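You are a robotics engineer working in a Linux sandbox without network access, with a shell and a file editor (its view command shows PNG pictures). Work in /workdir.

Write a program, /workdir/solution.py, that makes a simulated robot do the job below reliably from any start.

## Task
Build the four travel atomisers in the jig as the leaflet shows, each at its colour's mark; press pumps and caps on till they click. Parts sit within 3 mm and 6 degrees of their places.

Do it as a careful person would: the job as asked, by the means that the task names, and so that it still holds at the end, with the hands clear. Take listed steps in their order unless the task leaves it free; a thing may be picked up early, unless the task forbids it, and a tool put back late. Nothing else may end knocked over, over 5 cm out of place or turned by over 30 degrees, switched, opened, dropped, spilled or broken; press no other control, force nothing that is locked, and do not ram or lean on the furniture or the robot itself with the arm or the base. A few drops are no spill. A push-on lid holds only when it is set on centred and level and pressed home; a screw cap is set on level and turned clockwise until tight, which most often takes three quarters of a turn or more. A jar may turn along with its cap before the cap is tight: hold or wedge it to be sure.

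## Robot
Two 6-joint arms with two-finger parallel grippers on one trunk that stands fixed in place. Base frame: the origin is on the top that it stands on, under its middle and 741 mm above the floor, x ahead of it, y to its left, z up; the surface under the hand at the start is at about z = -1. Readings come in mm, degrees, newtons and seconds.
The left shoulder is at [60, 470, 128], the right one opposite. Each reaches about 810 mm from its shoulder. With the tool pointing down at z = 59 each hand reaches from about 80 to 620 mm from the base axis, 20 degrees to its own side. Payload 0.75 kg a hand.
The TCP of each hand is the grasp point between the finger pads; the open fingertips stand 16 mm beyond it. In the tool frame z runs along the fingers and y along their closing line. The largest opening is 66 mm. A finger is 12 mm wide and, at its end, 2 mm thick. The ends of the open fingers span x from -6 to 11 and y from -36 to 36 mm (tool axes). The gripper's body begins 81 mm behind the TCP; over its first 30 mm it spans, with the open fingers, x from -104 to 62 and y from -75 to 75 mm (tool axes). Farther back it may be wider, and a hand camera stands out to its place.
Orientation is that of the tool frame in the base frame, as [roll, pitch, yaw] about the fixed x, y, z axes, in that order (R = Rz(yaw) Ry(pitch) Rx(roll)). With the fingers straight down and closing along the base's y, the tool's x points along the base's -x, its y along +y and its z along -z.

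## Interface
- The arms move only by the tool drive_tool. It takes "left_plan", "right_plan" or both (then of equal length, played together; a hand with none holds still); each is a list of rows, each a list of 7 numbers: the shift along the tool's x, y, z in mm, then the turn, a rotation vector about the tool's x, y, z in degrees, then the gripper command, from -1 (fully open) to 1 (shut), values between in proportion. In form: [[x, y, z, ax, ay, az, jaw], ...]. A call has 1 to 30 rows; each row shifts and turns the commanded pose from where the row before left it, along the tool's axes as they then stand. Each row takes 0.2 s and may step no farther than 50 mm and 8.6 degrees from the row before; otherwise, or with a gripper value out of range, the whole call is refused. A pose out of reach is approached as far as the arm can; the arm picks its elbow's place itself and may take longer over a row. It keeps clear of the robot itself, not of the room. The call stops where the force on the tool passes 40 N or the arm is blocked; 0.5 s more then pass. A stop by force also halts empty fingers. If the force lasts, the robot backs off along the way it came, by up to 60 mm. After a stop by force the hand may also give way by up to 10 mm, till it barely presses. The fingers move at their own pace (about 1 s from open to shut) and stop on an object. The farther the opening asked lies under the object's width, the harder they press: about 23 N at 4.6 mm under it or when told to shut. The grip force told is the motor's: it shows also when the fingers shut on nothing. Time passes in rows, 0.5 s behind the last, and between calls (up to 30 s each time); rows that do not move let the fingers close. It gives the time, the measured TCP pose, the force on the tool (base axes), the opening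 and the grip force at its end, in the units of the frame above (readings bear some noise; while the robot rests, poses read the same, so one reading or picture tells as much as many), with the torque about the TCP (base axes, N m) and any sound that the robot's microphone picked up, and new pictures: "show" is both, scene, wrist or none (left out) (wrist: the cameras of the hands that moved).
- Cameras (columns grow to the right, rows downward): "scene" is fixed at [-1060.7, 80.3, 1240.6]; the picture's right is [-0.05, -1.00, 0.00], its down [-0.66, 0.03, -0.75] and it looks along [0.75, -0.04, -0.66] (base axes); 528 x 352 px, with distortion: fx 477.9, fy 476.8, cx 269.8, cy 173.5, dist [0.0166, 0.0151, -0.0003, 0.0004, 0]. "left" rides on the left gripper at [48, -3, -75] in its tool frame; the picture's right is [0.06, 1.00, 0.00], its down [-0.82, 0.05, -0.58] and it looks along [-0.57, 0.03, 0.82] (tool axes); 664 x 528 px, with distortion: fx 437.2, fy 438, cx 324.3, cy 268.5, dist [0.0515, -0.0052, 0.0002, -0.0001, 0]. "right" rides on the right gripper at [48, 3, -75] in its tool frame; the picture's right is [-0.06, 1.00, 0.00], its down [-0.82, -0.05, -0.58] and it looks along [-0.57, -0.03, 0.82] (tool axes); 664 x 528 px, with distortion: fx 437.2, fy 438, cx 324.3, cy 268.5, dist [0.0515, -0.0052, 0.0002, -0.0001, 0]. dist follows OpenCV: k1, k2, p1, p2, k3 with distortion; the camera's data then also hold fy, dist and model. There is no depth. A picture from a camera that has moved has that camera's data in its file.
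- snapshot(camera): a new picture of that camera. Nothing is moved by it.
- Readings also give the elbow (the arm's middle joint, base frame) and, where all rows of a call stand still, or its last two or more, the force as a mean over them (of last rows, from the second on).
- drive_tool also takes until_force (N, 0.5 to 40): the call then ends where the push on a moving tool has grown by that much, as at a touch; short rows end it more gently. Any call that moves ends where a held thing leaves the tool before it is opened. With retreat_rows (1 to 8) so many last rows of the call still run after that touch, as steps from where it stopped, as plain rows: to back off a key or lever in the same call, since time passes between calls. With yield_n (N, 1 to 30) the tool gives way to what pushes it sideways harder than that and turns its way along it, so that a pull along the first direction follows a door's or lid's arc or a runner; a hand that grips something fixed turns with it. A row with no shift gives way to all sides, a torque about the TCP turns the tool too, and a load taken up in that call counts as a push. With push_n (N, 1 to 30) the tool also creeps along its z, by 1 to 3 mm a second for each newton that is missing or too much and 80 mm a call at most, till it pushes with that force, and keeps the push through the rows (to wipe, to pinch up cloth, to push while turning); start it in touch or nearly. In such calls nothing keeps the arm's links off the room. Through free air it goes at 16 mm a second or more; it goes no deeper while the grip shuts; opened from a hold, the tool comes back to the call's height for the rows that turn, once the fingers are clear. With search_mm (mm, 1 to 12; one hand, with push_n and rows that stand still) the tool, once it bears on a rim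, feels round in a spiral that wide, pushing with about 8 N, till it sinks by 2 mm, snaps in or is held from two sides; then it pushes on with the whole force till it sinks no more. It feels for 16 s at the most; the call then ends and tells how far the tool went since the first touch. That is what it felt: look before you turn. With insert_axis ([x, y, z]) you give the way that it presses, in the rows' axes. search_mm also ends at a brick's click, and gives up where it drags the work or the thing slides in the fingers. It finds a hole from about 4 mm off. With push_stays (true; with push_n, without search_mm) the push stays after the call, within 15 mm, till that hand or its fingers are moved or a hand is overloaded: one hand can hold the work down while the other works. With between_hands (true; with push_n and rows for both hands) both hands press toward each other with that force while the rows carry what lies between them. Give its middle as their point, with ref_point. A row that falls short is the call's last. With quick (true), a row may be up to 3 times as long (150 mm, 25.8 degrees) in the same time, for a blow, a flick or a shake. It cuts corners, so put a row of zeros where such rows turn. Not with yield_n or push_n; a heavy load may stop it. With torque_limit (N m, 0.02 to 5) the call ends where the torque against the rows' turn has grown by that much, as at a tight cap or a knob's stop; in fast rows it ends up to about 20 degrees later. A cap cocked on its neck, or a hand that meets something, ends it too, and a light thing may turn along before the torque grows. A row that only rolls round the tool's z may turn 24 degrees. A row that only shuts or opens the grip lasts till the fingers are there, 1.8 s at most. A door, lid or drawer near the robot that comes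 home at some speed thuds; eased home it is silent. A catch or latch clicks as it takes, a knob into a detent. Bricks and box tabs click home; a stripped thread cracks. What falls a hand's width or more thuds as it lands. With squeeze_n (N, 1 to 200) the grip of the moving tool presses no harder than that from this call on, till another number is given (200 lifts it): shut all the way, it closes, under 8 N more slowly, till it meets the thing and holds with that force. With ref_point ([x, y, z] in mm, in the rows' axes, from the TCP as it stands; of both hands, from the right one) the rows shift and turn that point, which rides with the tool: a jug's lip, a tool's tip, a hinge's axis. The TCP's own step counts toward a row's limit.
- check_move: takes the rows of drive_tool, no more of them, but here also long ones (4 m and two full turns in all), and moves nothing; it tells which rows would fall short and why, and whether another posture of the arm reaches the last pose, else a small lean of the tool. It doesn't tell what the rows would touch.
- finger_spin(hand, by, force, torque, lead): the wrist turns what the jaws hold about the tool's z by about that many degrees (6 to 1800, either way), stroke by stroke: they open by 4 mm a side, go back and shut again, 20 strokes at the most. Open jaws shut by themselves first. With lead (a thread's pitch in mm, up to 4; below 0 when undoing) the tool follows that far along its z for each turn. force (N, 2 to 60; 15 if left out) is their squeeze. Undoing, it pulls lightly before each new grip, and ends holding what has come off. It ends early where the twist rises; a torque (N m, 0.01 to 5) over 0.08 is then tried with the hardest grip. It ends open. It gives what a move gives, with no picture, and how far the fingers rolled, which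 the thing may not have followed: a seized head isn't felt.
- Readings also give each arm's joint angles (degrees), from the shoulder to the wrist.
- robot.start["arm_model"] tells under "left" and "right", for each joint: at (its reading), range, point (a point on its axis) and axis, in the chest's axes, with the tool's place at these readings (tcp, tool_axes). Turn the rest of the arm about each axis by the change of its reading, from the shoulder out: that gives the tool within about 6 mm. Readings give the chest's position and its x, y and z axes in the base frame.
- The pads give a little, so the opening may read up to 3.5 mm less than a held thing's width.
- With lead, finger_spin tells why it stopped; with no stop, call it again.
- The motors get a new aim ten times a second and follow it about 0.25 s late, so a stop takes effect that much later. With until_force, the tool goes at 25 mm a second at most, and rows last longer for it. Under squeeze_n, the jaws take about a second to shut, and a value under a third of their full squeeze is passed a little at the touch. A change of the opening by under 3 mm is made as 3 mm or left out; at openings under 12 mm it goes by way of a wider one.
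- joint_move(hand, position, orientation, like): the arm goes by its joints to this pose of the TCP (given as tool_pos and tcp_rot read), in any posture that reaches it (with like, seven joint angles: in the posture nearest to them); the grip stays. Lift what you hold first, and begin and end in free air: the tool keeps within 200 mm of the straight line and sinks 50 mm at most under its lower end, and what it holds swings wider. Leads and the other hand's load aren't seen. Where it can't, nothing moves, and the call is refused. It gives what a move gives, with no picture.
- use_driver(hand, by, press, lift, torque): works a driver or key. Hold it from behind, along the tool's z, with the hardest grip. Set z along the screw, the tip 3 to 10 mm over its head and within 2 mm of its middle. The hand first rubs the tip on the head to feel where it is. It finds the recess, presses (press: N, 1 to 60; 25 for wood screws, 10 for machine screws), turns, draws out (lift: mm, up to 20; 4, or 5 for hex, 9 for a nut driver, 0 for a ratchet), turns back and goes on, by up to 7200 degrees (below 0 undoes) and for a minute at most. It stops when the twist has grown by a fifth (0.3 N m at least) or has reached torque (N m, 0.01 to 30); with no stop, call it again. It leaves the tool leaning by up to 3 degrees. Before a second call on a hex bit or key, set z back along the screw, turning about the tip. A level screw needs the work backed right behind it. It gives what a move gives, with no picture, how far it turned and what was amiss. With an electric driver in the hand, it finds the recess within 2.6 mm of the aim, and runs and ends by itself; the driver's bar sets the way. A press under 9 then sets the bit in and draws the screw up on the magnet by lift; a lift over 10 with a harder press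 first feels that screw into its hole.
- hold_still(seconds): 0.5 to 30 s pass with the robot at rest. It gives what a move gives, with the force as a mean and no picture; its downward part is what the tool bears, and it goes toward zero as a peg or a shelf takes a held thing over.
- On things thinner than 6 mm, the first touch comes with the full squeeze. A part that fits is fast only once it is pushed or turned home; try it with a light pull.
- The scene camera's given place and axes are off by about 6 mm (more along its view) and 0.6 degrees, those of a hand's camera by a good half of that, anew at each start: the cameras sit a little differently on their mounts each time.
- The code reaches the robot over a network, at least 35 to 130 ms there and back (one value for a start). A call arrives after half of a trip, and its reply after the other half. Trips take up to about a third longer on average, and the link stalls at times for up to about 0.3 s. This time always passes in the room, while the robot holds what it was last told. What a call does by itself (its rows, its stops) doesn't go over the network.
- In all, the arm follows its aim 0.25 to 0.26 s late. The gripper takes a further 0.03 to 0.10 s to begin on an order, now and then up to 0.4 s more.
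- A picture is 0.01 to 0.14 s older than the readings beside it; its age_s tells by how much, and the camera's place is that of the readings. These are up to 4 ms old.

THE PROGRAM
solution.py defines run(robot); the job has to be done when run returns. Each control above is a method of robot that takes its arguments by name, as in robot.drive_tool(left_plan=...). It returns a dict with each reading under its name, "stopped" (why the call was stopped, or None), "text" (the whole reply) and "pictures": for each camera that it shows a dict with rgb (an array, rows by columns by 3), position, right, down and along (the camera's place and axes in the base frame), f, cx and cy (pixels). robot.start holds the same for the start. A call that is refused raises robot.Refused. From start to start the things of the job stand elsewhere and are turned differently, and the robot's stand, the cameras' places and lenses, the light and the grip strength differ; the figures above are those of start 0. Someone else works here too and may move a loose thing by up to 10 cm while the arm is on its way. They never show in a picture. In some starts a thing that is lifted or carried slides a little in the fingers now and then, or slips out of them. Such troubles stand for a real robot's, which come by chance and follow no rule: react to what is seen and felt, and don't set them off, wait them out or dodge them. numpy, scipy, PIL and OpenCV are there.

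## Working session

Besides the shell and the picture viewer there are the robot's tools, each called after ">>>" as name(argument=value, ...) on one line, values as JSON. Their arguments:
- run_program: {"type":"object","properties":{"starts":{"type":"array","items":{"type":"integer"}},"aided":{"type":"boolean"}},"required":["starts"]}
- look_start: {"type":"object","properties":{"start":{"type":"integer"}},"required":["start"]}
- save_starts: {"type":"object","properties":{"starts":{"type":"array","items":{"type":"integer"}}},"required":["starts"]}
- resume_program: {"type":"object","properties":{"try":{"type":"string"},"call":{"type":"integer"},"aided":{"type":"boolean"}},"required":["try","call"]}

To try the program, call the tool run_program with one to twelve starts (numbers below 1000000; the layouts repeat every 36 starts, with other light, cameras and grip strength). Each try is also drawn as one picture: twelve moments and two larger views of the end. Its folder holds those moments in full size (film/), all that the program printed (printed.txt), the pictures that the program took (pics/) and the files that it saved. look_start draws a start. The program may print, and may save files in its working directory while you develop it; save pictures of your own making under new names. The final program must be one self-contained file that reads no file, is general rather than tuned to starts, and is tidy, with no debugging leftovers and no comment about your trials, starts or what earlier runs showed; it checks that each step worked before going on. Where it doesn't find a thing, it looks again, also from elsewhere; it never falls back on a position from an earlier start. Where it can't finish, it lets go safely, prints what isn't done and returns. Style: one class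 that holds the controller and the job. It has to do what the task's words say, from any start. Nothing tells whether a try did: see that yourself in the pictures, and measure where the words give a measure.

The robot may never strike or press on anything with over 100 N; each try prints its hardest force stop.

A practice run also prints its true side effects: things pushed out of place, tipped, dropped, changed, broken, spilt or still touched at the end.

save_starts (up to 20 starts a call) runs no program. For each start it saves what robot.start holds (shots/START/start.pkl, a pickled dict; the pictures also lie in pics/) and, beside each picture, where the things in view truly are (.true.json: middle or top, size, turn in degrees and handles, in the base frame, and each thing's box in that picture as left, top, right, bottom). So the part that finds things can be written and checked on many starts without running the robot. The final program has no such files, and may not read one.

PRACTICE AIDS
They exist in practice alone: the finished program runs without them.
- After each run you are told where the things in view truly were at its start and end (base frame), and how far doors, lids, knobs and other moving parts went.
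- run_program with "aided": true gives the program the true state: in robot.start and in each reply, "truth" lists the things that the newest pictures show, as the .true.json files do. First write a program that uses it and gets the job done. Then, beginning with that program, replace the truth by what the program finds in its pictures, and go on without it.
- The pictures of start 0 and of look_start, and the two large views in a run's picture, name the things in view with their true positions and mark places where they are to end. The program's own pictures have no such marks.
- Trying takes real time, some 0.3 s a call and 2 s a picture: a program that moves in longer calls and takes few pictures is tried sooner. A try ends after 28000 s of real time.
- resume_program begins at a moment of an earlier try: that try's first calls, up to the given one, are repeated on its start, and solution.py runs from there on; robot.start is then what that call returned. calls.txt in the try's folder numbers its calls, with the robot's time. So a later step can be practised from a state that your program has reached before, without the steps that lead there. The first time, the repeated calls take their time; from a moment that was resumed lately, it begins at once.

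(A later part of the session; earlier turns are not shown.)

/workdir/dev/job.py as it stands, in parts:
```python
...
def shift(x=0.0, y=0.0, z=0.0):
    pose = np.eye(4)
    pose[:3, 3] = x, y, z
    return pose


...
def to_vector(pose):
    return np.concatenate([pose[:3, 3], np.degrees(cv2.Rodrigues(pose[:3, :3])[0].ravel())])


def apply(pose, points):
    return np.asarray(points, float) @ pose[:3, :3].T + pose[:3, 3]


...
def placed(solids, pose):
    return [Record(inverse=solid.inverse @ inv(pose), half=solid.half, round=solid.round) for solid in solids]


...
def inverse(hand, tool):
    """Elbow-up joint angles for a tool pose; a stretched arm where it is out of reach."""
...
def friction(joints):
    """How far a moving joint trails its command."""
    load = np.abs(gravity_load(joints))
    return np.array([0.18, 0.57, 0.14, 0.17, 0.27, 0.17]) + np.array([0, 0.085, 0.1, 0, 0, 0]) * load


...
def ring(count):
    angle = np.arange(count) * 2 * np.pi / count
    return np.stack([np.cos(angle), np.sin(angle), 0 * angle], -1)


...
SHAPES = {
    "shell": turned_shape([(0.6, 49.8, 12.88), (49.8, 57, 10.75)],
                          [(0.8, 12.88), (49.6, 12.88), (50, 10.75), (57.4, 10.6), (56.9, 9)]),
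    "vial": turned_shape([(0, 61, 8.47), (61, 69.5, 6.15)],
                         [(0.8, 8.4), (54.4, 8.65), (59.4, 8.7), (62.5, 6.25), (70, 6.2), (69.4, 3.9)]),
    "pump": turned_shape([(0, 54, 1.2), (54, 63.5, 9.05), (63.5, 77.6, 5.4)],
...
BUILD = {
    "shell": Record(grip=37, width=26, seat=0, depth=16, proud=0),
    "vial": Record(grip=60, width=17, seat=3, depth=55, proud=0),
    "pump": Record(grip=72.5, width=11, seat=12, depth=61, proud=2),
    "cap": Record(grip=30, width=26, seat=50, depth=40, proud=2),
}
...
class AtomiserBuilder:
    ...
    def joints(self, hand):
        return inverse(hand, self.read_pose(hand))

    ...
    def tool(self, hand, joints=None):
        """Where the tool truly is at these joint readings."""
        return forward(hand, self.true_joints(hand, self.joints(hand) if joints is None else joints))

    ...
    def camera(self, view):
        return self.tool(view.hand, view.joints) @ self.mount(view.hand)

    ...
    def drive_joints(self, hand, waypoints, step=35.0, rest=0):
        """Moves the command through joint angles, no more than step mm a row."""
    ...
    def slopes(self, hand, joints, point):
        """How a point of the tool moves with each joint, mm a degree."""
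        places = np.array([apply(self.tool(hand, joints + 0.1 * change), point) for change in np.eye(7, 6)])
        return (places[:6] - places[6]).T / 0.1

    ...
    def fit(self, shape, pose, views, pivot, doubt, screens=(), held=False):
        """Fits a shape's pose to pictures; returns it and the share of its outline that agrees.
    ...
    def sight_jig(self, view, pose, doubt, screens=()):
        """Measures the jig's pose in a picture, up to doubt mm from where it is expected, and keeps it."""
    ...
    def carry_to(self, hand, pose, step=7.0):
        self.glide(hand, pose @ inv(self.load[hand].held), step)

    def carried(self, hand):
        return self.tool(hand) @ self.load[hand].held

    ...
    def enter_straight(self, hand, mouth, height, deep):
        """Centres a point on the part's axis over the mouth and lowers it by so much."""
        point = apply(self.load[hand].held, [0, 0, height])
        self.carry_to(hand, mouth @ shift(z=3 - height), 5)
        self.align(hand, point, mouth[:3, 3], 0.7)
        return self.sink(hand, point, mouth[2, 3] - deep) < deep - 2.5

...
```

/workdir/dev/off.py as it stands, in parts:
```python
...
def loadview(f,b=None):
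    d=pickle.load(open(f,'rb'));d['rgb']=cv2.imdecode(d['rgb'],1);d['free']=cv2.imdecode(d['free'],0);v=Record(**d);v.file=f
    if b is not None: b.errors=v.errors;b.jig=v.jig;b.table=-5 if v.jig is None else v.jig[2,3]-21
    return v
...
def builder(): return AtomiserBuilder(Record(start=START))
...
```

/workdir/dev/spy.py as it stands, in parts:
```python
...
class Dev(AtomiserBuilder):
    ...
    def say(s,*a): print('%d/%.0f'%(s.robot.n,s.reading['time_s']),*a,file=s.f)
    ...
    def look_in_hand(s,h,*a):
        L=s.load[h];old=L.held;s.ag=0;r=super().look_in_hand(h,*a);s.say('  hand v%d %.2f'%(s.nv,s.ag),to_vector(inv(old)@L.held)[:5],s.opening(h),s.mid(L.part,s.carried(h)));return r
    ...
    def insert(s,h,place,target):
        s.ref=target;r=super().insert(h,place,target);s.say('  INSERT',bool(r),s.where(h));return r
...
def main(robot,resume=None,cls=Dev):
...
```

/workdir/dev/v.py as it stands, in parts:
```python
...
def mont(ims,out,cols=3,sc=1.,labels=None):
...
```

>>> run_program(starts=[0,1,2,3,4,6,12,13], aided=true)

```text
start 0: the program ran to its end; ended at 1412 s after 919 calls; force stops 0; side effects: atomisers pump3 is still touched; picture: runs/026_start0/film.png
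truly, at the start (base frame, mm): pink shell middle [370.0, 182.0, 28.0], turned -75.0 degrees; glass vial middle [373.0, 422.0, 39.0], turned -97.0 degrees; gold shell middle [274.0, 24.0, 28.0], turned 26.0 degrees; glass vial middle [367.0, 374.0, 39.0], turned -97.0 degrees; teal shell middle [31.0, 163.0, 28.0], turned -152.0 degrees; glass vial middle [361.0, 326.0, 39.0], turned -97.0 degrees; purple shell middle [122.0, 101.0, 28.0], turned -63.0 degrees; glass vial middle [356.0, 279.0, 39.0], turned -97.0 degrees; spray pump middle [199.0, -144.0, 44.0], turned -59.0 degrees; pink cap middle [66.0, -256.0, 12.0], turned -15.0 degrees; spray pump middle [224.0, -186.0, 44.0], turned -59.0 degrees; gold cap middle [422.0, -279.0, 12.0], turned -151.0 degrees; spray pump middle [248.0, -227.0, 44.0], turned -59.0 degrees; teal cap middle [343.0, 24.0, 12.0], turned -49.0 degrees; spray pump middle [273.0, -268.0, 44.0], turned -59.0 degrees; purple cap middle [311.0, 86.0, 12.0], turned -4.0 degrees
truly, at the end (base frame, mm): pink shell middle [241.0, 150.0, 34.0], turned -94.0 degrees; gold shell middle [238.0, 96.0, 34.0], turned -34.0 degrees; glass vial middle [238.0, 96.0, 43.0], turned -136.0 degrees; teal shell middle [236.0, 42.0, 34.0], turned -109.0 degrees; glass vial middle [236.0, 42.0, 43.0], turned -140.0 degrees; purple shell middle [233.0, -11.0, 34.0], turned -40.0 degrees; glass vial middle [233.0, -12.0, 43.0], turned -136.0 degrees; spray pump middle [241.0, 150.0, 56.0], turned 121.0 degrees; pink cap middle [66.0, -256.0, 12.0], turned -15.0 degrees; spray pump middle [167.0, -27.0, 8.0], turned 116.0 degrees; gold cap middle [422.0, -279.0, 12.0], turned -151.0 degrees; spray pump middle [259.0, 254.0, 8.0], turned -92.0 degrees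; teal cap middle [343.0, 24.0, 12.0], turned -49.0 degrees; spray pump middle [258.0, -508.0, 224.0], turned -110.0 degrees; purple cap middle [311.0, 86.0, 12.0], turned -4.0 degrees; vial holder middle [364.0, 350.0, 13.0], turned -97.0 degrees
Setback: the pump does not go in
Setback: the pump has slipped out of the fingers
Setback: the pump does not go in
Setback: the pump has slipped out of the fingers
Setback: the pump does not go in
Setback: the pump has slipped out of the fingers
Setback: the pump does not go in
Setback: the pump is not found
Setback: the pump is not found
Setback: the pump is not found
Setback: the pump is not found
Setback: the pump is not found

start 1: the program ran to its end; ended at 300 s after 175 calls; force stops 0; side effects: none; picture: runs/026_start1/film.png
truly, at the start (base frame, mm): glass vial middle [313.0, 274.0, 36.0], turned -82.0 degrees; gold shell middle [446.0, -130.0, 25.0], turned 146.0 degrees; glass vial middle [320.0, 227.0, 36.0], turned -82.0 degrees; teal shell middle [441.0, 144.0, 25.0], turned 67.0 degrees; glass vial middle [327.0, 179.0, 36.0], turned -82.0 degrees; purple shell middle [118.0, -2.0, 25.0], turned 96.0 degrees; glass vial middle [334.0, 132.0, 36.0], turned -82.0 degrees; spray pump middle [358.0, -234.0, 41.0], turned -89.0 degrees; pink cap middle [476.0, -266.0, 9.0], turned -129.0 degrees; spray pump middle [358.0, -282.0, 41.0], turned -89.0 degrees; gold cap middle [367.0, -490.0, 9.0], turned -49.0 degrees; spray pump middle [359.0, -330.0, 41.0], turned -89.0 degrees; teal cap middle [277.0, -328.0, 9.0], turned -72.0 degrees; spray pump middle [360.0, -378.0, 41.0], turned -89.0 degrees; purple cap middle [158.0, -162.0, 9.0], turned 172.0 degrees; vial holder middle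 [324.0, 203.0, 10.0], turned -82.0 degrees
truly, at the end (base frame, mm): pink shell middle [148.0, 370.0, 25.0], turned 151.0 degrees; glass vial middle [313.0, 274.0, 36.0], turned -82.0 degrees; glass vial middle [320.0, 227.0, 36.0], turned -82.0 degrees; glass vial middle [327.0, 179.0, 36.0], turned -82.0 degrees; pink cap middle [476.0, -266.0, 9.0], turned -129.0 degrees; gold cap middle [367.0, -490.0, 9.0], turned -49.0 degrees; spray pump middle [359.0, -330.0, 41.0], turned -89.0 degrees; teal cap middle [277.0, -328.0, 9.0], turned -72.0 degrees; spray pump middle [360.0, -378.0, 41.0], turned -89.0 degrees; purple cap middle [158.0, -162.0, 9.0], turned 172.0 degrees; vial holder middle [324.0, 203.0, 10.0], turned -82.0 degrees; pump holder middle [359.0, -306.0, 26.0], turned -89.0 degrees

start 2: the program ran to its end; ended at 1206 s after 708 calls; force stops 0; side effects: none; picture: runs/026_start2/film.png
truly, at the start (base frame, mm): pink shell middle [171.0, 359.0, 28.0], turned 7.0 degrees; glass vial middle [236.0, 349.0, 39.0], turned -79.0 degrees; gold shell middle [91.0, 194.0, 28.0], turned 154.0 degrees; glass vial middle [245.0, 302.0, 39.0], turned -79.0 degrees; teal shell middle [117.0, 331.0, 28.0], turned 6.0 degrees; glass vial middle [254.0, 255.0, 39.0], turned -79.0 degrees; purple shell middle [94.0, 105.0, 28.0], turned 179.0 degrees; glass vial middle [263.0, 208.0, 39.0], turned -79.0 degrees; spray pump middle [329.0, -140.0, 44.0], turned -67.0 degrees; pink cap middle [2.0, -236.0, 12.0], turned -65.0 degrees; spray pump middle [348.0, -184.0, 44.0], turned -67.0 degrees; gold cap middle [163.0, -275.0, 12.0], turned -168.0 degrees; spray pump middle [367.0, -228.0, 44.0], turned -67.0 degrees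; teal cap middle [169.0, -175.0, 12.0], turned -105.0 degrees; spray pump middle [386.0, -272.0, 44.0], turned -67.0 degrees; purple cap middle [332.0, -56.0, 12.0], turned 79.0 degrees
truly, at the end (base frame, mm): pink shell middle [190.0, 107.0, 34.0], turned -1.0 degrees; glass vial middle [236.0, 349.0, 39.0], turned -79.0 degrees; gold shell middle [203.0, 54.0, 34.0], turned 166.0 degrees; glass vial middle [245.0, 302.0, 39.0], turned -79.0 degrees; teal shell middle [216.0, 2.0, 34.0], turned 35.0 degrees; glass vial middle [254.0, 255.0, 39.0], turned -79.0 degrees; purple shell middle [229.0, -51.0, 34.0], turned -176.0 degrees; glass vial middle [263.0, 208.0, 39.0], turned -79.0 degrees; spray pump middle [329.0, -140.0, 44.0], turned -67.0 degrees; pink cap middle [2.0, -236.0, 12.0], turned -65.0 degrees; spray pump middle [348.0, -184.0, 44.0], turned -67.0 degrees; gold cap middle [163.0, -275.0, 12.0], turned -168.0 degrees; spray pump middle [367.0, -228.0, 44.0], turned -67.0 degrees; teal cap middle [169.0, -175.0, 12.0], turned -105.0 degrees; spray pump middle [386.0, -272.0, 44.0], turned -67.0 degrees; purple cap middle [332.0, -56.0, 12.0], turned 79.0 degrees
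Setback: the vial is not found
Setback: the vial is not found
Setback: the vial is not found
Setback: the vial is not found
Setback: the vial is not found
Setback: the vial is not found
Setback: the vial is not found
Setback: the vial is not found
Setback: the vial is not found
Setback: the vial is not found
Setback: the vial is not found
Setback: the vial is not found

start 3: the program ran to its end; ended at 1357 s after 902 calls; force stops 0; side effects: none; picture: runs/026_start3/film.png
truly, at the start (base frame, mm): pink shell middle [204.0, 130.0, 24.0], turned 119.0 degrees; glass vial middle [332.0, 345.0, 35.0], turned -128.0 degrees; gold shell middle [294.0, -68.0, 24.0], turned -66.0 degrees; glass vial middle [303.0, 307.0, 35.0], turned -128.0 degrees; teal shell middle [355.0, -36.0, 24.0], turned -122.0 degrees; glass vial middle [274.0, 269.0, 35.0], turned -128.0 degrees; purple shell middle [441.0, 413.0, 24.0], turned -102.0 degrees; glass vial middle [244.0, 231.0, 35.0], turned -128.0 degrees; spray pump middle [296.0, -157.0, 40.0], turned -98.0 degrees; pink cap middle [188.0, -13.0, 8.0], turned -2.0 degrees; spray pump middle [289.0, -204.0, 40.0], turned -98.0 degrees; gold cap middle [71.0, -144.0, 8.0], turned 17.0 degrees; spray pump middle [283.0, -252.0, 40.0], turned -98.0 degrees; teal cap middle [168.0, 68.0, 8.0], turned -68.0 degrees; spray pump middle [276.0, -300.0, 40.0], turned -98.0 degrees; purple cap middle [123.0, -271.0, 8.0], turned -4.0 degrees
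truly, at the end (base frame, mm): pink shell middle [277.0, 79.0, 30.0], turned 128.0 degrees; gold shell middle [266.0, 26.0, 30.0], turned -151.0 degrees; teal shell middle [256.0, -27.0, 30.0], turned -124.0 degrees; purple shell middle [245.0, -80.0, 30.0], turned -139.0 degrees; pink cap middle [277.0, 79.0, 73.0], turned 131.0 degrees; gold cap middle [266.0, 26.0, 73.0], turned 112.0 degrees; teal cap middle [256.0, -27.0, 73.0], turned 14.0 degrees; purple cap middle [245.0, -80.0, 73.0], turned 103.0 degrees; vial holder middle [287.0, 287.0, 9.0], turned -127.0 degrees; pump holder middle [285.0, -230.0, 25.0], turned -98.0 degrees
Setback: the right arm finds no free way
Setback: the cap has slipped out of the fingers
Setback: the right arm finds no free way
Setback: the cap has slipped out of the fingers

start 4: the program ran to its end; ended at 1097 s after 715 calls; force stops 0; side effects: none; picture: runs/026_start4/film.png
truly, at the start (base frame, mm): pink shell middle [337.0, 134.0, 26.0], turned 163.0 degrees; glass vial middle [408.0, 260.0, 37.0], turned -75.0 degrees; gold shell middle [347.0, -95.0, 26.0], turned 42.0 degrees; glass vial middle [420.0, 214.0, 37.0], turned -75.0 degrees; teal shell middle [114.0, 322.0, 26.0], turned -159.0 degrees; glass vial middle [432.0, 168.0, 37.0], turned -75.0 degrees; purple shell middle [428.0, 5.0, 26.0], turned 95.0 degrees; glass vial middle [445.0, 121.0, 37.0], turned -75.0 degrees; spray pump middle [448.0, -207.0, 42.0], turned -84.0 degrees; pink cap middle [333.0, -190.0, 10.0], turned 131.0 degrees; spray pump middle [453.0, -254.0, 42.0], turned -84.0 degrees; gold cap middle [306.0, -341.0, 10.0], turned -60.0 degrees; spray pump middle [458.0, -302.0, 42.0], turned -84.0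 degrees; teal cap middle [367.0, 26.0, 10.0], turned -55.0 degrees; spray pump middle [463.0, -350.0, 42.0], turned -84.0 degrees; purple cap middle [209.0, -429.0, 10.0], turned 83.0 degrees
truly, at the end (base frame, mm): pink shell middle [302.0, 32.0, 32.0], turned 155.0 degrees; gold shell middle [304.0, -22.0, 32.0], turned -74.0 degrees; purple shell middle [308.0, -130.0, 32.0], turned 103.0 degrees; spray pump middle [302.0, 32.0, 54.0], turned -60.0 degrees; pink cap middle [333.0, -190.0, 10.0], turned 131.0 degrees; gold cap middle [304.0, -22.0, 75.0], turned 19.0 degrees; teal cap middle [306.0, -76.0, 75.0], turned 78.0 degrees; purple cap middle [308.0, -130.0, 75.0], turned 13.0 degrees; pump holder middle [453.0, -277.0, 27.0], turned -84.0 degrees; vial holder middle [428.0, 190.0, 11.0], turned -75.0 degrees
Setback: no free hold brings the cap to its place
Setback: no free hold brings the cap to its place
Setback: no free hold brings the cap to its place

start 6: the program ran to its end; ended at 1318 s after 867 calls; force stops 0; side effects: atomisers pump3 is still touched; picture: runs/026_start6/film.png
truly, at the start (base frame, mm): pink shell middle [198.0, 272.0, 28.0], turned -117.0 degrees; glass vial middle [298.0, 414.0, 39.0], turned -95.0 degrees; gold shell middle [94.0, 298.0, 28.0], turned 21.0 degrees; glass vial middle [294.0, 367.0, 39.0], turned -95.0 degrees; teal shell middle [140.0, 129.0, 28.0], turned 78.0 degrees; glass vial middle [290.0, 319.0, 39.0], turned -95.0 degrees; purple shell middle [458.0, 256.0, 28.0], turned -56.0 degrees; glass vial middle [286.0, 271.0, 39.0], turned -95.0 degrees; pink cap middle [275.0, 112.0, 12.0], turned 42.0 degrees; spray pump middle [202.0, -201.0, 44.0], turned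 -86.0 degrees; gold cap middle [288.0, -297.0, 12.0], turned -40.0 degrees; spray pump middle [205.0, -249.0, 44.0], turned -86.0 degrees; teal cap middle [129.0, -235.0, 12.0], turned 135.0 degrees; spray pump middle [209.0, -297.0, 44.0], turned -86.0 degrees; purple cap middle [241.0, -430.0, 12.0], turned -103.0 degrees; vial holder middle [292.0, 343.0, 13.0], turned -95.0 degrees
truly, at the end (base frame, mm): pink shell middle [226.0, 120.0, 34.0], turned -126.0 degrees; gold shell middle [225.0, 67.0, 34.0], turned 32.0 degrees; glass vial middle [225.0, 67.0, 43.0], turned -139.0 degrees; teal shell middle [223.0, 13.0, 34.0], turned 89.0 degrees; glass vial middle [224.0, 13.0, 43.0], turned -134.0 degrees; purple shell middle [222.0, -42.0, 34.0], turned -100.0 degrees; spray pump middle [365.0, 132.0, 7.0], turned 99.0 degrees; pink cap middle [308.0, 117.0, 12.0], turned 8.0 degrees; spray pump middle [110.0, 65.0, 8.0], turned 40.0 degrees; gold cap middle [288.0, -297.0, 12.0], turned -40.0 degrees; spray pump middle [227.0, 120.0, 57.0], turned -71.0 degrees; teal cap middle [129.0, -235.0, 12.0], turned 135.0 degrees; spray pump middle [266.0, -514.0, 227.0], turned -138.0 degrees; purple cap middle [241.0, -430.0, 12.0], turned -103.0 degrees; vial holder middle [291.0, 344.0, 13.0], turned -94.0 degrees; pump holder middle [200.0, -223.0, 29.0], turned -88.0 degrees
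Setback: the pump does not go in
Setback: the pump has slipped out of the fingers
Setback: the pump does not go in
Setback: the pump has slipped out of the fingers
Setback: the pump does not go in
Setback: the pump has slipped out of the fingers
Setback: the pump does not go in
Setback: the pump is not found
Setback: the pump is not found
Setback: the pump is not found
Setback: the pump is not found
Setback: the pump is not found

start 12: the program ran to its end; ended at 1184 s after 826 calls; force stops 0; side effects: none; picture: runs/026_start12/film.png
truly, at the start (base frame, mm): pink shell middle [219.0, -15.0, 22.0], turned 89.0 degrees; glass vial middle [339.0, 307.0, 33.0], turned -85.0 degrees; gold shell middle [107.0, 329.0, 22.0], turned -36.0 degrees; glass vial middle [344.0, 259.0, 33.0], turned -85.0 degrees; teal shell middle [220.0, 185.0, 22.0], turned 86.0 degrees; glass vial middle [348.0, 212.0, 33.0], turned -85.0 degrees; purple shell middle [175.0, -125.0, 22.0], turned -56.0 degrees; glass vial middle [353.0, 164.0, 33.0], turned -85.0 degrees; spray pump middle [344.0, -240.0, 38.0], turned -100.0 degrees; pink cap middle [494.0, -332.0, 6.0], turned -106.0 degrees; spray pump middle [335.0, -287.0, 38.0], turned -100.0 degrees; gold cap middle [148.0, -215.0, 6.0], turned 68.0 degrees; spray pump middle [327.0, -335.0, 38.0], turned -100.0 degrees; teal cap middle [240.0, -156.0, 6.0], turned -130.0 degrees; spray pump middle [318.0, -382.0, 38.0], turned -100.0 degrees; purple cap middle [198.0, -289.0, 6.0], turned 25.0 degrees
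truly, at the end (base frame, mm): pink shell middle [295.0, 25.0, 28.0], turned 102.0 degrees; gold shell middle [299.0, -30.0, 28.0], turned -52.0 degrees; teal shell middle [303.0, -83.0, 28.0], turned 82.0 degrees; purple shell middle [306.0, -137.0, 28.0], turned -78.0 degrees; pink cap middle [295.0, 25.0, 72.0], turned -136.0 degrees; gold cap middle [299.0, -30.0, 72.0], turned 15.0 degrees; teal cap middle [303.0, -83.0, 72.0], turned 12.0 degrees; purple cap middle [306.0, -137.0, 72.0], turned 89.0 degrees; pump holder middle [330.0, -311.0, 23.0], turned -101.0 degrees; vial holder middle [344.0, 237.0, 7.0], turned -85.0 degrees

start 13: the program ran to its end; ended at 1004 s after 669 calls; force stops 0; side effects: none; picture: runs/026_start13/film.png
truly, at the start (base frame, mm): pink shell middle [129.0, 315.0, 24.0], turned -157.0 degrees; glass vial middle [249.0, 408.0, 35.0], turned -70.0 degrees; gold shell middle [404.0, -72.0, 24.0], turned -155.0 degrees; glass vial middle [265.0, 363.0, 35.0], turned -70.0 degrees; teal shell middle [414.0, 216.0, 24.0], turned 10.0 degrees; glass vial middle [282.0, 318.0, 35.0], turned -70.0 degrees; purple shell middle [113.0, 207.0, 24.0], turned 132.0 degrees; glass vial middle [298.0, 273.0, 35.0], turned -70.0 degrees; spray pump middle [257.0, -109.0, 40.0], turned -85.0 degrees; pink cap middle [334.0, -369.0, 8.0], turned 73.0 degrees; spray pump middle [261.0, -157.0, 40.0], turned -85.0 degrees; gold cap middle [192.0, -189.0, 8.0], turned 70.0 degrees; spray pump middle [265.0, -205.0, 40.0], turned -85.0 degrees; teal cap middle [398.0, 114.0, 8.0], turned -172.0 degrees; spray pump middle [269.0, -253.0, 40.0], turned -85.0 degrees; purple cap middle [191.0, 4.0, 8.0], turned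 -26.0 degrees
truly, at the end (base frame, mm): pink shell middle [300.0, 116.0, 30.0], turned -144.0 degrees; gold shell middle [302.0, 61.0, 30.0], turned -122.0 degrees; teal shell middle [305.0, 8.0, 30.0], turned -17.0 degrees; purple shell middle [307.0, -46.0, 30.0], turned 148.0 degrees; pink cap middle [300.0, 116.0, 73.0], turned 102.0 degrees; spray pump middle [302.0, 62.0, 52.0], turned -60.0 degrees; gold cap middle [192.0, -189.0, 8.0], turned 70.0 degrees; teal cap middle [305.0, 8.0, 73.0], turned -107.0 degrees; purple cap middle [307.0, -46.0, 73.0], turned 121.0 degrees; vial holder middle [273.0, 342.0, 9.0], turned -70.0 degrees; pump holder middle [262.0, -182.0, 25.0], turned -85.0 degrees
Setback: no free hold brings the cap to its place
Setback: no free hold brings the cap to its place
Setback: no free hold brings the cap to its place
```

```bash
cd /workdir
for s in 0 1 2 3 4 6 12 13; do echo "== $s"; grep -E "SURVEY|CRASH|END|SEARCH|found|Error|PRESS.*False|INSERT False" runs/026_start$s/log.txt | grep -v SETBACK | cut -c1-150 | awk '{k=$2$3; if(k==p){n++} else {n=0}; p=k; if(n<2)print}' | head -12; done; tail -12 runs/026_start1/log.txt
```

```text
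== 0
98/184 SURVEY v40 cal 22 1.3 2.4 [236.3  67.2  19.5   0.    0.   -3.1] ['leaflet', 'pump rack', 'vial rack'] missing []
322/507   INSERT False [ 1.5 -0.4 58.8  0.1 -0.4] F[2. 2. 5.] T[240, 153, 117]/0
334/521   INSERT False [ 0.   0.1  5.6  0.5 -0. ] F[ -4. -18.   4.] T[240, 151, 63]/2
390/594 SEARCH  pump [ 194.3 -228.3   94.8]
511/788 SURVEY v156 cal 22 1.3 2.4 [236.3  67.2  19.5   0.    0.   -3.1] ['leaflet', 'pump rack', 'vial rack'] missing [' pump']
511/788   found False
530/818   INSERT False [-0.6  0.3 57.2  0.   0.4] F[-2. -8.  0.] T[235, 43, 116]/1
535/824   INSERT False [-0.1  1.3 57.  -0.2  0.5] F[-1. -5.  1.] T[233, 44, 116]/1
562/858 SEARCH  pump [ 226.9 -245.7   62.7]
683/1057 SURVEY v224 cal 22 1.3 2.4 [236.3  67.2  19.5   0.    0.   -3.1] ['leaflet', 'pump rack', 'vial rack'] missing [' pump', ' pump']
683/1057   found False
711/1101   INSERT False [ 2.9  0.8 75.8 -0.4 -1.8] F[ 0. -0. 12.] T[240, 157, 134]/9
== 1
92/164 SURVEY v39 cal 22 0.9 1.7 [291.4 -49.4  16.    0.    0.    6.9] ['leaflet', 'pump rack', 'vial rack'] missing []
174/300 CRASH onise(hand)
Refused: it found no way there; nothing moved
174/300 END [0, 1, 1, 1]
== 2
89/160 SURVEY v38 cal 22 1.2 1.9 [205.   26.3  20.    0.    0.   13.1] ['leaflet', 'pump rack', 'vial rack'] missing []
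187/303 SEARCH  vial [263.2 189.9   4. ]
310/529 SURVEY v113 cal 22 1.2 1.9 [205.   26.3  20.    0.    0.   13.1] ['leaflet', 'pump rack', 'vial rack'] missing [' vial']
310/529   found False
314/537 SEARCH  vial [254.4 237.1   4. ]
440/749 SURVEY v170 cal 22 1.2 1.9 [205.   26.3  20.    0.    0.   13.1] ['leaflet', 'pump rack', 'vial rack'] missing [' vial', ' vial']
440/749   found False
444/757 SEARCH  vial [245.6 284.2   4. ]
576/982 SURVEY v228 cal 22 1.2 1.9 [205.   26.3  20.    0.    0.   13.1] ['leaflet', 'pump rack', 'vial rack'] missing [' vial', ' vial', ' vial']
576/982   found False
580/990 SEARCH  vial [236.7 331.4   4. ]
707/1202 SURVEY v286 cal 22 1.2 1.9 [205.   26.3  20.    0.    0.   13.1] ['leaflet', 'pump rack', 'vial rack'] missing [' vial', ' vial', ' vial', ' 
== 3
93/169 SURVEY v38 cal 22 1.1 2.3 [264.1   1.1  16.5   0.    0.  -10.8] ['leaflet', 'pump rack', 'vial rack'] missing []
119/221   INSERT False [ 5.  -1.7 15.9 -0.5 -1.3] F[ 2. -6. 13.] T[247, -83, 46]/3
127/231   INSERT False [ 6.6 -0.7 15.5 -0.4 -1.4] F[ 2. -6. 11.] T[248, -84, 46]/8
641/955 SEARCH gold cap [ 135.4 -146.5  143. ]
643/958   found [ 117.2 -148.9    7.1]/90 T[114, -150, 8]/90
737/1099 SEARCH gold cap [ 140.5 -147.8   89.6]
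739/1102   found [ 122.9 -149.4    7.2]/90 T[120, -150, 8]/90
871/1308   INSERT False [-0.1  0.7  4.3  0.   0.4] F[-3.  5.  4.] T[256, -28, 80]/2
876/1316   INSERT False [ 0.2 -0.3 22.7 -0.   0.6] F[-3.  7.  2.] T[255, -28, 98]/3
902/1357 END [4, 4, 4, 4]
== 4
94/174 SURVEY v39 cal 22 1.0 2.0 [301.3 -47.9  18.6   0.    0.    2.1] ['leaflet', 'pump rack', 'vial rack'] missing []
715/1097 END [3, 4, 4, 4]
== 6
90/165 SURVEY v38 cal 22 1.3 2.5 [224.   37.9  22.4   0.    0.   -1.2] ['leaflet', 'pump rack', 'vial rack'] missing []
321/477   INSERT False [-0.7  0.2 59.3 -0.4  0.5] F[ -7. -23.  -5.] T[225, 123, 117]/2
327/484   INSERT False [ 1.   0.  60.6  0.3 -0.1] F[ 0. -2.  5.] T[227, 124, 118]/3
359/522 SEARCH  pump [ 189.8 -231.6   63.3]
474/718 SURVEY v146 cal 22 1.3 2.5 [224.   37.9  22.4   0.    0.   -1.2] ['leaflet', 'pump rack', 'vial rack'] missing [' pump']
474/718   found False
492/747   INSERT False [ 0.2  0.1 59.6 -0.1  0.6] F[0. 2. 6.] T[223, 15, 119]/4
497/753   INSERT False [-1.5 -0.2 58.3 -0.1  1. ] F[-1. -5.  2.] T[223, 13, 118]/3
524/786 SEARCH  pump [ 200.5 -258.8   61.5]
639/977 SURVEY v211 cal 22 1.3 2.5 [224.   37.9  22.4   0.    0.   -1.2] ['leaflet', 'pump rack', 'vial rack'] missing [' pump', ' pump']
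639/977   found False
657/1008   INSERT False [-0.2 -0.4 62.2 -0.2 -0.1] F[-0.  0.  6.] T[226, 123, 120]/3
== 12
87/158 SURVEY v39 cal 22 1.4 2.3 [298.4 -56.7  12.1   0.    0.    3.8] ['leaflet', 'pump rack', 'vial rack'] missing []
357/547   INSERT False [ 0.6  0.2 56.9 -0.1  0.4] F[-1. -3.  2.] T[298, -28, 110]/1
399/601   INSERT False [-0.2  0.3 57.7 -0.4  0.9] F[ -8. -13.  -5.] T[301, -82, 112]/4
510/740 SEARCH pink cap [ 410.  -150.    -8.9]
512/742   found [ 399.4 -130.4    2.3]/90 T[401, -129, 6]/90
648/951   INSERT False [ 1.7  0.5 23.3 -0.1  0.4] F[-6. -9.  0.] T[300, -27, 96]/3
721/1050   INSERT False [-0.1  0.3  4.2  0.2  0.7] F[ -7. -11.   2.] T[302, -83, 79]/1
826/1184 END [4, 4, 4, 4]
== 13
95/168 SURVEY v39 cal 22 1.0 1.5 [297.8  34.3  14.9   0.    0.    2.6] ['leaflet', 'pump rack', 'vial rack'] missing []
421/646   INSERT False [ 1.1 -0.2 57.2  0.1  0.2] F[ -6. -12.   2.] T[308, -44, 112]/4
669/1004 END [4, 3, 4, 4]
        like=list(self.reading[hand + "_joint angles"]))
        ^^^^^^^^^^^^^^^^^^^^^^^^^^^^^^^^^^^^^^^^^^^^^^^^
  File "/workdir/dev/spy.py", line 9, in f
    r=getattr(s.r,name)(**k);s.n+=1
           ~~~~~~~~~~~~^^
Refused: it found no way there; nothing moved

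174/300 END [0, 1, 1, 1]
```

```bash
cd /workdir && grep -B8 CRASH runs/026_start1/log.txt | cut -c1-220; echo; awk -F/ '$1>=300 && $1<=392' runs/026_start0/log.txt | cut -c1-170 | head -70
```

```text
158/278   hand v53 0.77 [ 0.1  0.  -0.6  0.1  0.5] 24.3 [287.7 -22.5  63.3]/1 T[293, -23, 66]/0
163/283      align n3 0.4 sink -0.6 [ 0.2 -1.  13.4 -9.9  0.8] F[-4. -7.  4.] T[290, -21, 45]/10
166/286   INSERT True [-0.4  0.7  4.   0.  -0.2] F[2. 4. 4.] T[293, -23, 36]/1
170/291   see v54 gold shell True 0.88 [ 0.2 -0.2 -0.7] [288.3 -22.7  28.8]/0 T[294, -23, 31]/0
170/291 DUMP shell1 cpu 30
170/291 PLAN pink shell left 0 cost 0.1 0.1 room 17 17 to 0 [281.6  31.1] 0 [ 49 -34 157   1  55  24] [62 31 77  1 69 -4]
173/299   see v55 pink shell True 0.83 [0.1 0.7 0.9] [143.  370.6  25. ]/0 T[148, 370, 25]/0
174/299   !! ["left hand out of reach, approached as far as the arm can: row 1 (row 1: the arm would meet the robot's body; short by 9.0 mm and 1.0 degrees)"]
174/300 CRASH onise(hand)

301/479   see v85  pump True 0.85 [ 1.4  1.6 -0.5] [ 195.6 -146.    42.8]/0 T[199, -144, 44]/0
303/482   see v86  pump True 0.75 [0.3 0.  0.2] [ 196. -146.   43.]/0 T[199, -144, 44]/0
306/485      align n1 0.5 sink 1.9 
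307/486       sink 1.9 
308/487       sink 2.5 
311/492   hand v87 0.66 [ 0.  -0.4  0.6 -0.1 -1.1] 9.8 [ 196.2 -146.7  121.9]/2 T[198, -145, 123]/1
315/501   hand v88 0.77 [-0.6  0.1  0.1  0.1  0.3] 9.8 [238.5 146.5 137.6]/0 T[237, 150, 138]/1
322/507      align n5 0.4 sink 5.8 [ 1.5 -0.4 58.8  0.1 -0.4] F[2. 2. 5.] T[240, 153, 117]/0
322/507   INSERT False [ 1.5 -0.4 58.8  0.1 -0.4] F[2. 2. 5.] T[240, 153, 117]/0
324/510   hand v89 0.74 [ 0.3  0.2 -0.   0.1 -0.2] 9.8 [242.4 149.9 138.4]/1 T[240, 153, 139]/0
327/513      align n1 0.5 sink 0.9 [ 0.4  0.4 53.9  0.2  0.5] F[ -3. -10.   2.] T[238, 152, 111]/1
329/516   hand v90 0.72 [ 0.2  0.2 -0.   0.1 -1.6] 9.8 [239.7 148.1  96. ]/2 T[239, 152, 96]/0
334/521      align n3 0.5 sink 6.6 [ 0.   0.1  5.6  0.5 -0. ] F[ -4. -18.   4.] T[240, 151, 63]/2
334/521   INSERT False [ 0.   0.1  5.6  0.5 -0. ] F[ -4. -18.   4.] T[240, 151, 63]/2
336/525   hand v91 0.77 [-1.  -0.  -0.8  0.1  2.1] 9.8 [241.2 147.7 137.3]/2 T[239, 151, 138]/2
340/530      align n2 0.4 sink 0.9 [-1.1  1.  53.9  0.3  0.8] F[ -6. -19.  -2.] T[239, 151, 112]/1
342/532   hand v92 0.78 [-0.  -0.   0.2 -0.  -0.2] 9.8 [241.2 149.1  97.6]/0 T[240, 152, 98]/1
345/536      align n1 0.2 sink 5.7 [-0.3  0.6  4.7  0.3  0.1] F[ -6. -16.   2.] T[240, 151, 63]/1
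345/536   INSERT False [-0.3  0.6  4.7  0.3  0.1] F[ -6. -16.   2.] T[240, 151, 63]/1
347/540   hand v93 0.76 [-0.2 -0.1 -0.2 -0.   0.4] 9.8 [241.  148.4 139.4]/1 T[239, 152, 140]/1
355/548      align n6 0.3 sink 2.4 [-0.9 -0.  55.4 -0.1  1.1] F[ -4. -14.  -0.] T[238, 151, 113]/2
357/551   hand v94 0.77 [-0.1  0.   0.  -0.   0. ] 9.8 [240.9 147.7  95. ]/1 T[240, 151, 96]/1
360/555      align n1 0.7 sink 6.5 [ 0.5 -0.3  5.5 -0.8 -0.1] F[0. 4. 7.] T[238, 152, 63]/1
360/555   INSERT False [ 0.5 -0.3  5.5 -0.8 -0.1] F[0. 4. 7.] T[238, 152, 63]/1
362/558   hand v95 0.80 [ 0.   0.1 -2.7  0.1  0.1] 9.8 [240.4 148.7 135.2]/1 T[239, 152, 136]/1
374/570      align n10 0.4 sink 2.1 [ 1.1  1.7 55.1  0.   0.7] F[-2. -5.  2.] T[240, 152, 113]/1
376/572   hand v96 0.75 [ 0.3 -0.1 -0.1 -0.1 -0. ] 9.8 [243.9 148.   93.3]/0 T[243, 151, 94]/1
379/576      align n1 0.6 sink 5.4 [ 0.6 -0.8  4.4 -0.2 -0.2] F[-0. -5.  4.] T[243, 150, 62]/1
379/576   INSERT False [ 0.6 -0.8  4.4 -0.2 -0.2] F[-0. -5.  4.] T[243, 150, 62]/1
381/580   hand v97 0.73 [-0.4  0.1  0.1  0.1  0.2] 9.8 [243.2 146.6 139.8]/0 T[241, 150, 140]/1
385/585      align n2 0.8 sink 6.1 [-0.1 -0.1 59.1 -0.  -0.2] F[2. 3. 6.] T[241, 154, 117]/1
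385/585   INSERT False [-0.1 -0.1 59.1 -0.  -0.2] F[2. 3. 6.] T[241, 154, 117]/1
386/586 SETBACK the pump does not go in
386/586 DUMP setback386 cpu 45
386/586 PLAN  pump right 30 cost 0.2 0.3 room 12 34 to 1 [237.6  94.3] 0 [ 61 -16 140   0  24   1] [73 29 76  0 42  1]
387/590 SETBACK the pump has slipped out of the fingers
387/590 DUMP setback387 cpu 46
390/594 SEARCH  pump [ 194.3 -228.3   94.8]
```

```bash
cd /workdir && for s in 3 4 12 13; do echo "== $s"; grep -A1 "heard: snap" runs/026_start$s/log.txt | grep -v -E "snap|^--" | cut -c1-100; done; grep -h '!!' runs/026_start*/log.txt | cut -d' ' -f2- | cut -c1-110 | sort | uniq -c | sort -rn | head; grep -B6 "finds no free" runs/026_start3/log.txt | cut -c1-170 | head -8
```

```text
== 3
398/604      tip [ 0.2  0.4 -1.7] z [-0.7  0.9] F [  4. -11.  27.] T[277, 79, 52]/0
443/671      tip [-0.6  0.1 -1.6] z [-0.4  1.1] F [ 2. -5. 18.] T[266, 26, 52]/0
481/722      tip [ 0.2  1.4 -1.6] z [ 0.2 -0.1] F [ 8. 17. 22.] T[256, -27, 52]/0
521/772      tip [ 0.   0.6 -1.8] z [ 0.3 -0.6] F [ 2.  3. 20.] T[245, -80, 52]/0
599/884      tip [ 0.3 -1.  -2.3] z [0.3 0.3] F [  6. -12.  23.] T[277, 79, 73]/1
718/1069      tip [-1.1  0.5 -2.2] z [-0.5 -0.6] F [ 2.  5. 21.] T[245, -80, 73]/0
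800/1202      tip [ 0.1  0.5 -2.3] z [-0.2  0.6] F [  5. -12.  24.] T[266, 26, 73]/0
899/1350      tip [-1.7 -1.1 -2.1] z [ 0.3 -0.9] F [ 6. 13. 21.] T[255, -27, 73]/1
== 4
340/568      tip [-0.1 -1.  -2.1] z [ 0.  -0.1] F [  6. -11.  23.] T[302, 32, 54]/0
383/628      tip [ 0.1  0.1 -2.4] z [-1.1 -0.8] F [ 7. 12. 24.] T[303, -22, 54]/0
422/681      tip [ 0.1 -0.7 -2.2] z [-0.3 -0.8] F [ 7. 12. 23.] T[306, -76, 54]/0
469/740      tip [-1.4 -1.7 -1.9] z [-0.5 -0.7] F [ 4.  4. 17.] T[308, -130, 54]/1
554/853      tip [-0.6 -0.2 -2.7] z [-0.5 -1.3] F [ -7. -11.  12.] T[304, -22, 75]/1
649/996      tip [-0.6 -1.3 -3.1] z [-0.9 -1.1] F [ 4.  9. 25.] T[305, -76, 75]/0
712/1088      tip [-0.2  0.5 -2.9] z [-0.1 -0.3] F [ 2.  5. 22.] T[307, -130, 75]/1
== 12
336/515      tip [ 0.1 -0.5 -1. ] z [-0.5  0.6] F [ 0.  2. 21.] T[295, 24, 51]/0
380/574      tip [-0.6 -0.7 -2.2] z [-0.  -0.5] F [-2. -3. 14.] T[300, -29, 51]/0
443/652      tip [-0.1  0.8 -2.4] z [-0.4 -0.3] F [ 6. 11. 17.] T[303, -83, 51]/0
483/701      tip [-1.4 -0.8 -2.3] z [-0.6 -1. ] F [ 3.  6. 20.] T[306, -137, 51]/1
596/871      tip [-0.3  0.5 -1.3] z [-0.4  0.5] F [ 3. -4. 15.] T[295, 25, 71]/0
669/976      tip [-1.   1.1 -2.8] z [-0.8 -0.8] F [ 5. 10. 22.] T[299, -30, 71]/1
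742/1075      tip [-0.6 -0.6 -3. ] z [-0.7 -0.7] F [ 1.  2. 15.] T[302, -83, 71]/0
823/1178      tip [-1.4  0.9 -3.2] z [-0.8 -1.1] F [ 4.  8. 20.] T[305, -136, 71]/1
== 13
319/492      tip [ 0.6  0.3 -1.9] z [0.2 0.7] F [ 1. -0. 14.] T[300, 116, 52]/0
357/551      tip [ 0.2 -0.8 -2.1] z [0.  0.7] F [  6. -11.  26.] T[302, 62, 52]/1
399/614      tip [ 1.   1.1 -2. ] z [-0.2  1.4] F [-1.  2. 21.] T[305, 8, 52]/0
448/675      tip [ 0.3  0.3 -2.3] z [-0.6 -0.8] F [-3. -6. 13.] T[307, -46, 52]/0
513/772      tip [-0.8  1.3 -2.4] z [-0.4  0.7] F [ 3. -5. 16.] T[300, 116, 72]/1
579/868      tip [ 0.5 -0.9 -2.5] z [-0.3  0.8] F [  7. -13.  22.] T[305, 8, 72]/1
666/995      tip [ 0.7  0.2 -3.2] z [-0.  -0.5] F [ 6. 13. 25.] T[307, -46, 72]/0
     31   !! ['heard: snap']
      4   !! ["left hand out of reach, approached as far as the arm can: row 1 (row 1: the arm would meet the robot's 
      3   !! ["left hand out of reach, approached as far as the arm can: row 3 (row 3: the arm would meet the robot's 
      2   !! ['heard: thud']
      1   !! ["right hand out of reach, approached as far as the arm can: row 6 (row 6: the arm would meet the robot's
624/926   see v130 gold cap True 0.93 [ 1.8  1.8 -2.3] [ 111.8 -148.3    6.3]/90 T[107, -149, 8]/90
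624/926 PLAN gold cap right 45 cost 1.7 0.9 room 12 20 to None [125. 180.] 0 [109  15 130 -55  59 -44] [ 79  41  75  34  24 -49]
629/938   see v131 gold cap True 0.85 [ 0.5 -0.3 -0.4] [ 112.3 -148.4    5.9]/90 T[107, -149, 8]/90
631/941   see v132 gold cap True 0.88 [-0.1  0.1  0.1] [ 112.2 -148.4    6. ]/90 T[107, -149, 8]/90
634/944      align n1 1.0 sink 0.8 
637/948   hand v133 0.96 [-1.6  0.1  1.2 -0.2  1. ] 24.3 [ 111.9 -150.2   31.9]/91 T[109, -151, 32]/90
637/948 SETBACK the right arm finds no free way
--
```

```bash
cd /workdir/dev && cat > t1.py <<'E'
from off import *
def restore(path):
    b=builder();vars(b).update(pickle.load(open('/workdir/runs/'+path+'.pkl','rb')));return b
def setview(b,run,n):
    v=loadview(f'/workdir/runs/{run}/views/{n:03d}.pkl',b);vars(b).update(v.state);return v
E
cat t1.py | tail -4 >> off.py
cat > t1.py <<'E'
from off import *
b=restore('026_start0/setback386');ims=[]
for n in (88,89,90,91,93,95,97):
    v=setview(b,'026_start0',n);h=v.hand;L=b.load[h];tool=b.tool(h,v.joints)
    scr=[s for p in b.parts if p.pose is not None for s in placed(SHAPES[p.kind].solids,p.pose)]+placed(SHAPES[L.part.kind].solids,tool@L.held)
    ok=b.sight_jig(v,b.jig,3,scr);out=''
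    if ok:
        J=b.camera(v)@b.jig_sightings[-1].seen;out=apply(J,[0,81,58])-apply(b.jig,[0,81,58]),to_vector(inv(b.jig)@J)[3:]
    res=[]
    for host in b.stacks[0]:
        P=b.jig@shift(0,81,-15+BUILD[host.kind].seat)
        sc=[s for p in b.parts if p.pose is not None and p is not host for s in placed(SHAPES[p.kind].solids,p.pose)]+placed(SHAPES[L.part.kind].solids,tool@L.held)
        Q,a=b.fit(SHAPES[host.kind],P,[v],shift(*P[:3,3]),[3,3,.1,0,0,0],sc);res.append(((Q-P)[:3,3],round(a,2)))
    print(n,ok,out,res)
    if n in(88,90): ims.append(v.rgb)
mont(ims,'/tmp/a.png',2)
E
python t1.py | sed 's/array//g;s/np.float64//g'
```

```text
88 False  [(([ 0.,  0.,  0.]), 0.0), (([ 0.,  0.,  0.]), 0.0)]
89 False  [(([ 0.,  0.,  0.]), 0.0), (([ 0.,  0.,  0.]), 0.0)]
90 False  [(([ 0.,  0.,  0.]), 0.0), (([ 0.,  0.,  0.]), 0.0)]
91 False  [(([ 0.,  0.,  0.]), 0.0), (([ 0.,  0.,  0.]), 0.0)]
93 False  [(([ 0.,  0.,  0.]), 0.0), (([ 0.,  0.,  0.]), 0.0)]
95 False  [(([ 0.,  0.,  0.]), 0.0), (([ 0.,  0.,  0.]), 0.0)]
97 False  [(([ 0.,  0.,  0.]), 0.0), (([ 0.,  0.,  0.]), 0.0)]
```

View /tmp/a.png

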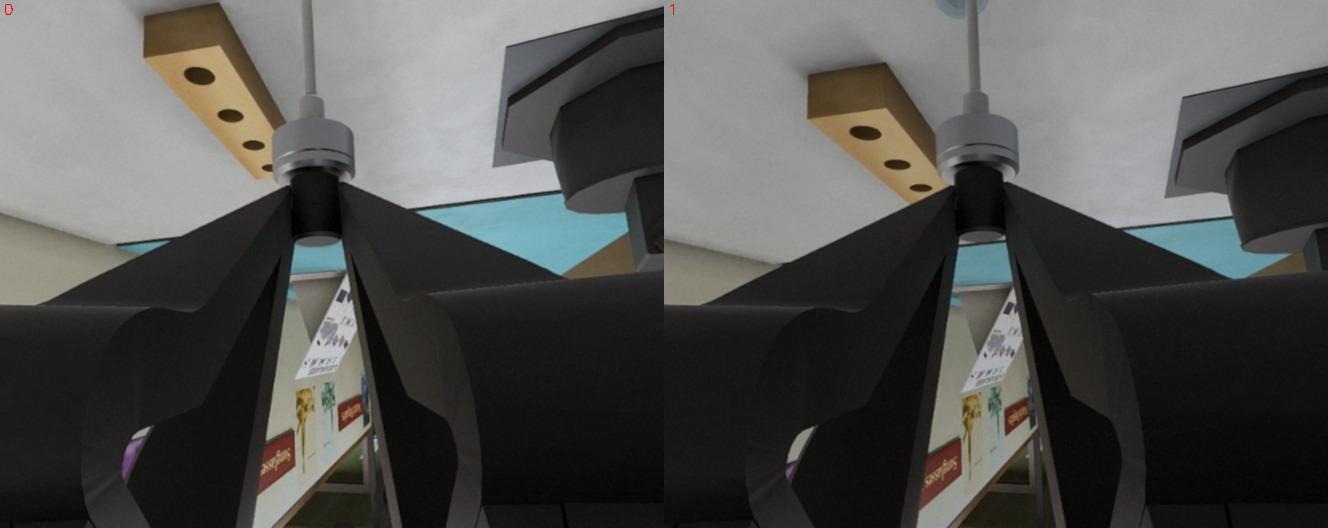

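```bash
cd /workdir
cat > solution.py <<'E'
import sys; sys.path.insert(0,'/workdir/dev')
from spy import *
def run(robot):
    s=Dev(robot);s.restore('/workdir/runs/026_start0/setback386.pkl');h='right'
    L=s.load[h];target=s.ref.copy();target[:2,3]=apply(s.jig,[0,81,0])[:2];s.ref=target;mouth=target@shift(z=59)
    def rep(t):
        T=[x for x in s.reading['truth'] if norm(np.array(x['centre'][:2])-[241,150])<12]
        s.say(t,to_vector(inv(mouth)@s.carried(h)@shift(z=54))[:5],[(x['name'][-4:],[int(c) for c in x['centre']],x['tilt']) for x in T])
    for i in range(6):
        s.carry_to(h,mouth@shift(z=10));s.look_in_hand(h)
        if s.enter_straight(h,shift(0,-1.5)@mouth,0,6): break
    else: return
    for off in [(0,0),(0,-2),(2,-2),(-2,-2),(0,-4),(2,0),(-2,0),(0,1),(3,-2),(-3,-2),(0,-1),(0,-2)]:
        s.carry_to(h,shift(0,-1.5)@mouth@shift(z=-36),5);s.look_in_hand(h)
        m=shift(*off)@mouth
        ok=s.enter_straight(h,m,54,6);rep(f'OFF {off} {ok}')
        if ok: continue
        pt=apply(L.held,[0,0,54]);q=s.joints(h);S=s.slopes(h,q,pt)[:,[0,1,4]];c0=inverse(h,s.sent[h])
        for R in (1.5,3,4.5,6):
            path=[]
            for d in [*ring(10),ring(10)[0],0*ring(10)[0]]:
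                st=np.zeros(6);st[[0,1,4]]=np.linalg.solve(S,R*d);path.append(st)
            path=np.array(path);path=path*(1+friction(q)*[1,0,0,0,1,0]/(np.abs(path).max(0)+1e-9))
            s.drive_joints(h,list(c0+path));rep(f'   R {R}')
            if apply(s.tool(h),pt)[2]-mouth[2,3]<-2.7: break
E
```

```text
(no output)
```

>>> resume_program(try="026_start0", call=386, aided=true)

```text
start 0: the program ran to its end; ended at 778 s after 119 calls; force stops 1, the hardest at 40 N; side effects: atomisers pump0 is still touched; picture: runs/027_start0/film.png
truly, at the start (base frame, mm): pink shell middle [370.0, 182.0, 28.0], turned -75.0 degrees; glass vial middle [373.0, 422.0, 39.0], turned -97.0 degrees; gold shell middle [274.0, 24.0, 28.0], turned 26.0 degrees; glass vial middle [367.0, 374.0, 39.0], turned -97.0 degrees; teal shell middle [31.0, 163.0, 28.0], turned -152.0 degrees; glass vial middle [361.0, 326.0, 39.0], turned -97.0 degrees; purple shell middle [122.0, 101.0, 28.0], turned -63.0 degrees; glass vial middle [356.0, 279.0, 39.0], turned -97.0 degrees; spray pump middle [199.0, -144.0, 44.0], turned -59.0 degrees; pink cap middle [66.0, -256.0, 12.0], turned -15.0 degrees; spray pump middle [224.0, -186.0, 44.0], turned -59.0 degrees; gold cap middle [422.0, -279.0, 12.0], turned -151.0 degrees; spray pump middle [248.0, -227.0, 44.0], turned -59.0 degrees; teal cap middle [343.0, 24.0, 12.0], turned -49.0 degrees; spray pump middle [273.0, -268.0, 44.0], turned -59.0 degrees; purple cap middle [311.0, 86.0, 12.0], turned -4.0 degrees
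truly, at the end (base frame, mm): pink shell middle [241.0, 150.0, 34.0], turned -102.0 degrees; glass vial middle [241.0, 151.0, 43.0], turned -132.0 degrees; gold shell middle [238.0, 96.0, 34.0], turned -34.0 degrees; glass vial middle [238.0, 96.0, 43.0], turned -136.0 degrees; teal shell middle [236.0, 42.0, 34.0], turned -109.0 degrees; glass vial middle [236.0, 42.0, 43.0], turned -140.0 degrees; glass vial middle [233.0, -12.0, 43.0], turned -136.0 degrees; spray pump middle [242.0, 152.0, 62.0], turned 174.0 degrees; pink cap middle [66.0, -256.0, 12.0], turned -15.0 degrees; spray pump middle [223.0, -186.0, 44.0], turned -59.0 degrees; spray pump middle [248.0, -227.0, 44.0], turned -59.0 degrees; teal cap middle [343.0, 24.0, 12.0], turned -49.0 degrees; spray pump middle [273.0, -268.0, 44.0], turned -59.0 degrees; purple cap middle [311.0, 86.0, 12.0], turned -4.0 degrees; vial holder middle [364.0, 350.0, 13.0], turned -97.0 degrees; leaflet middle [559.0, 5.0, 132.0], turned -87.0 degrees
```

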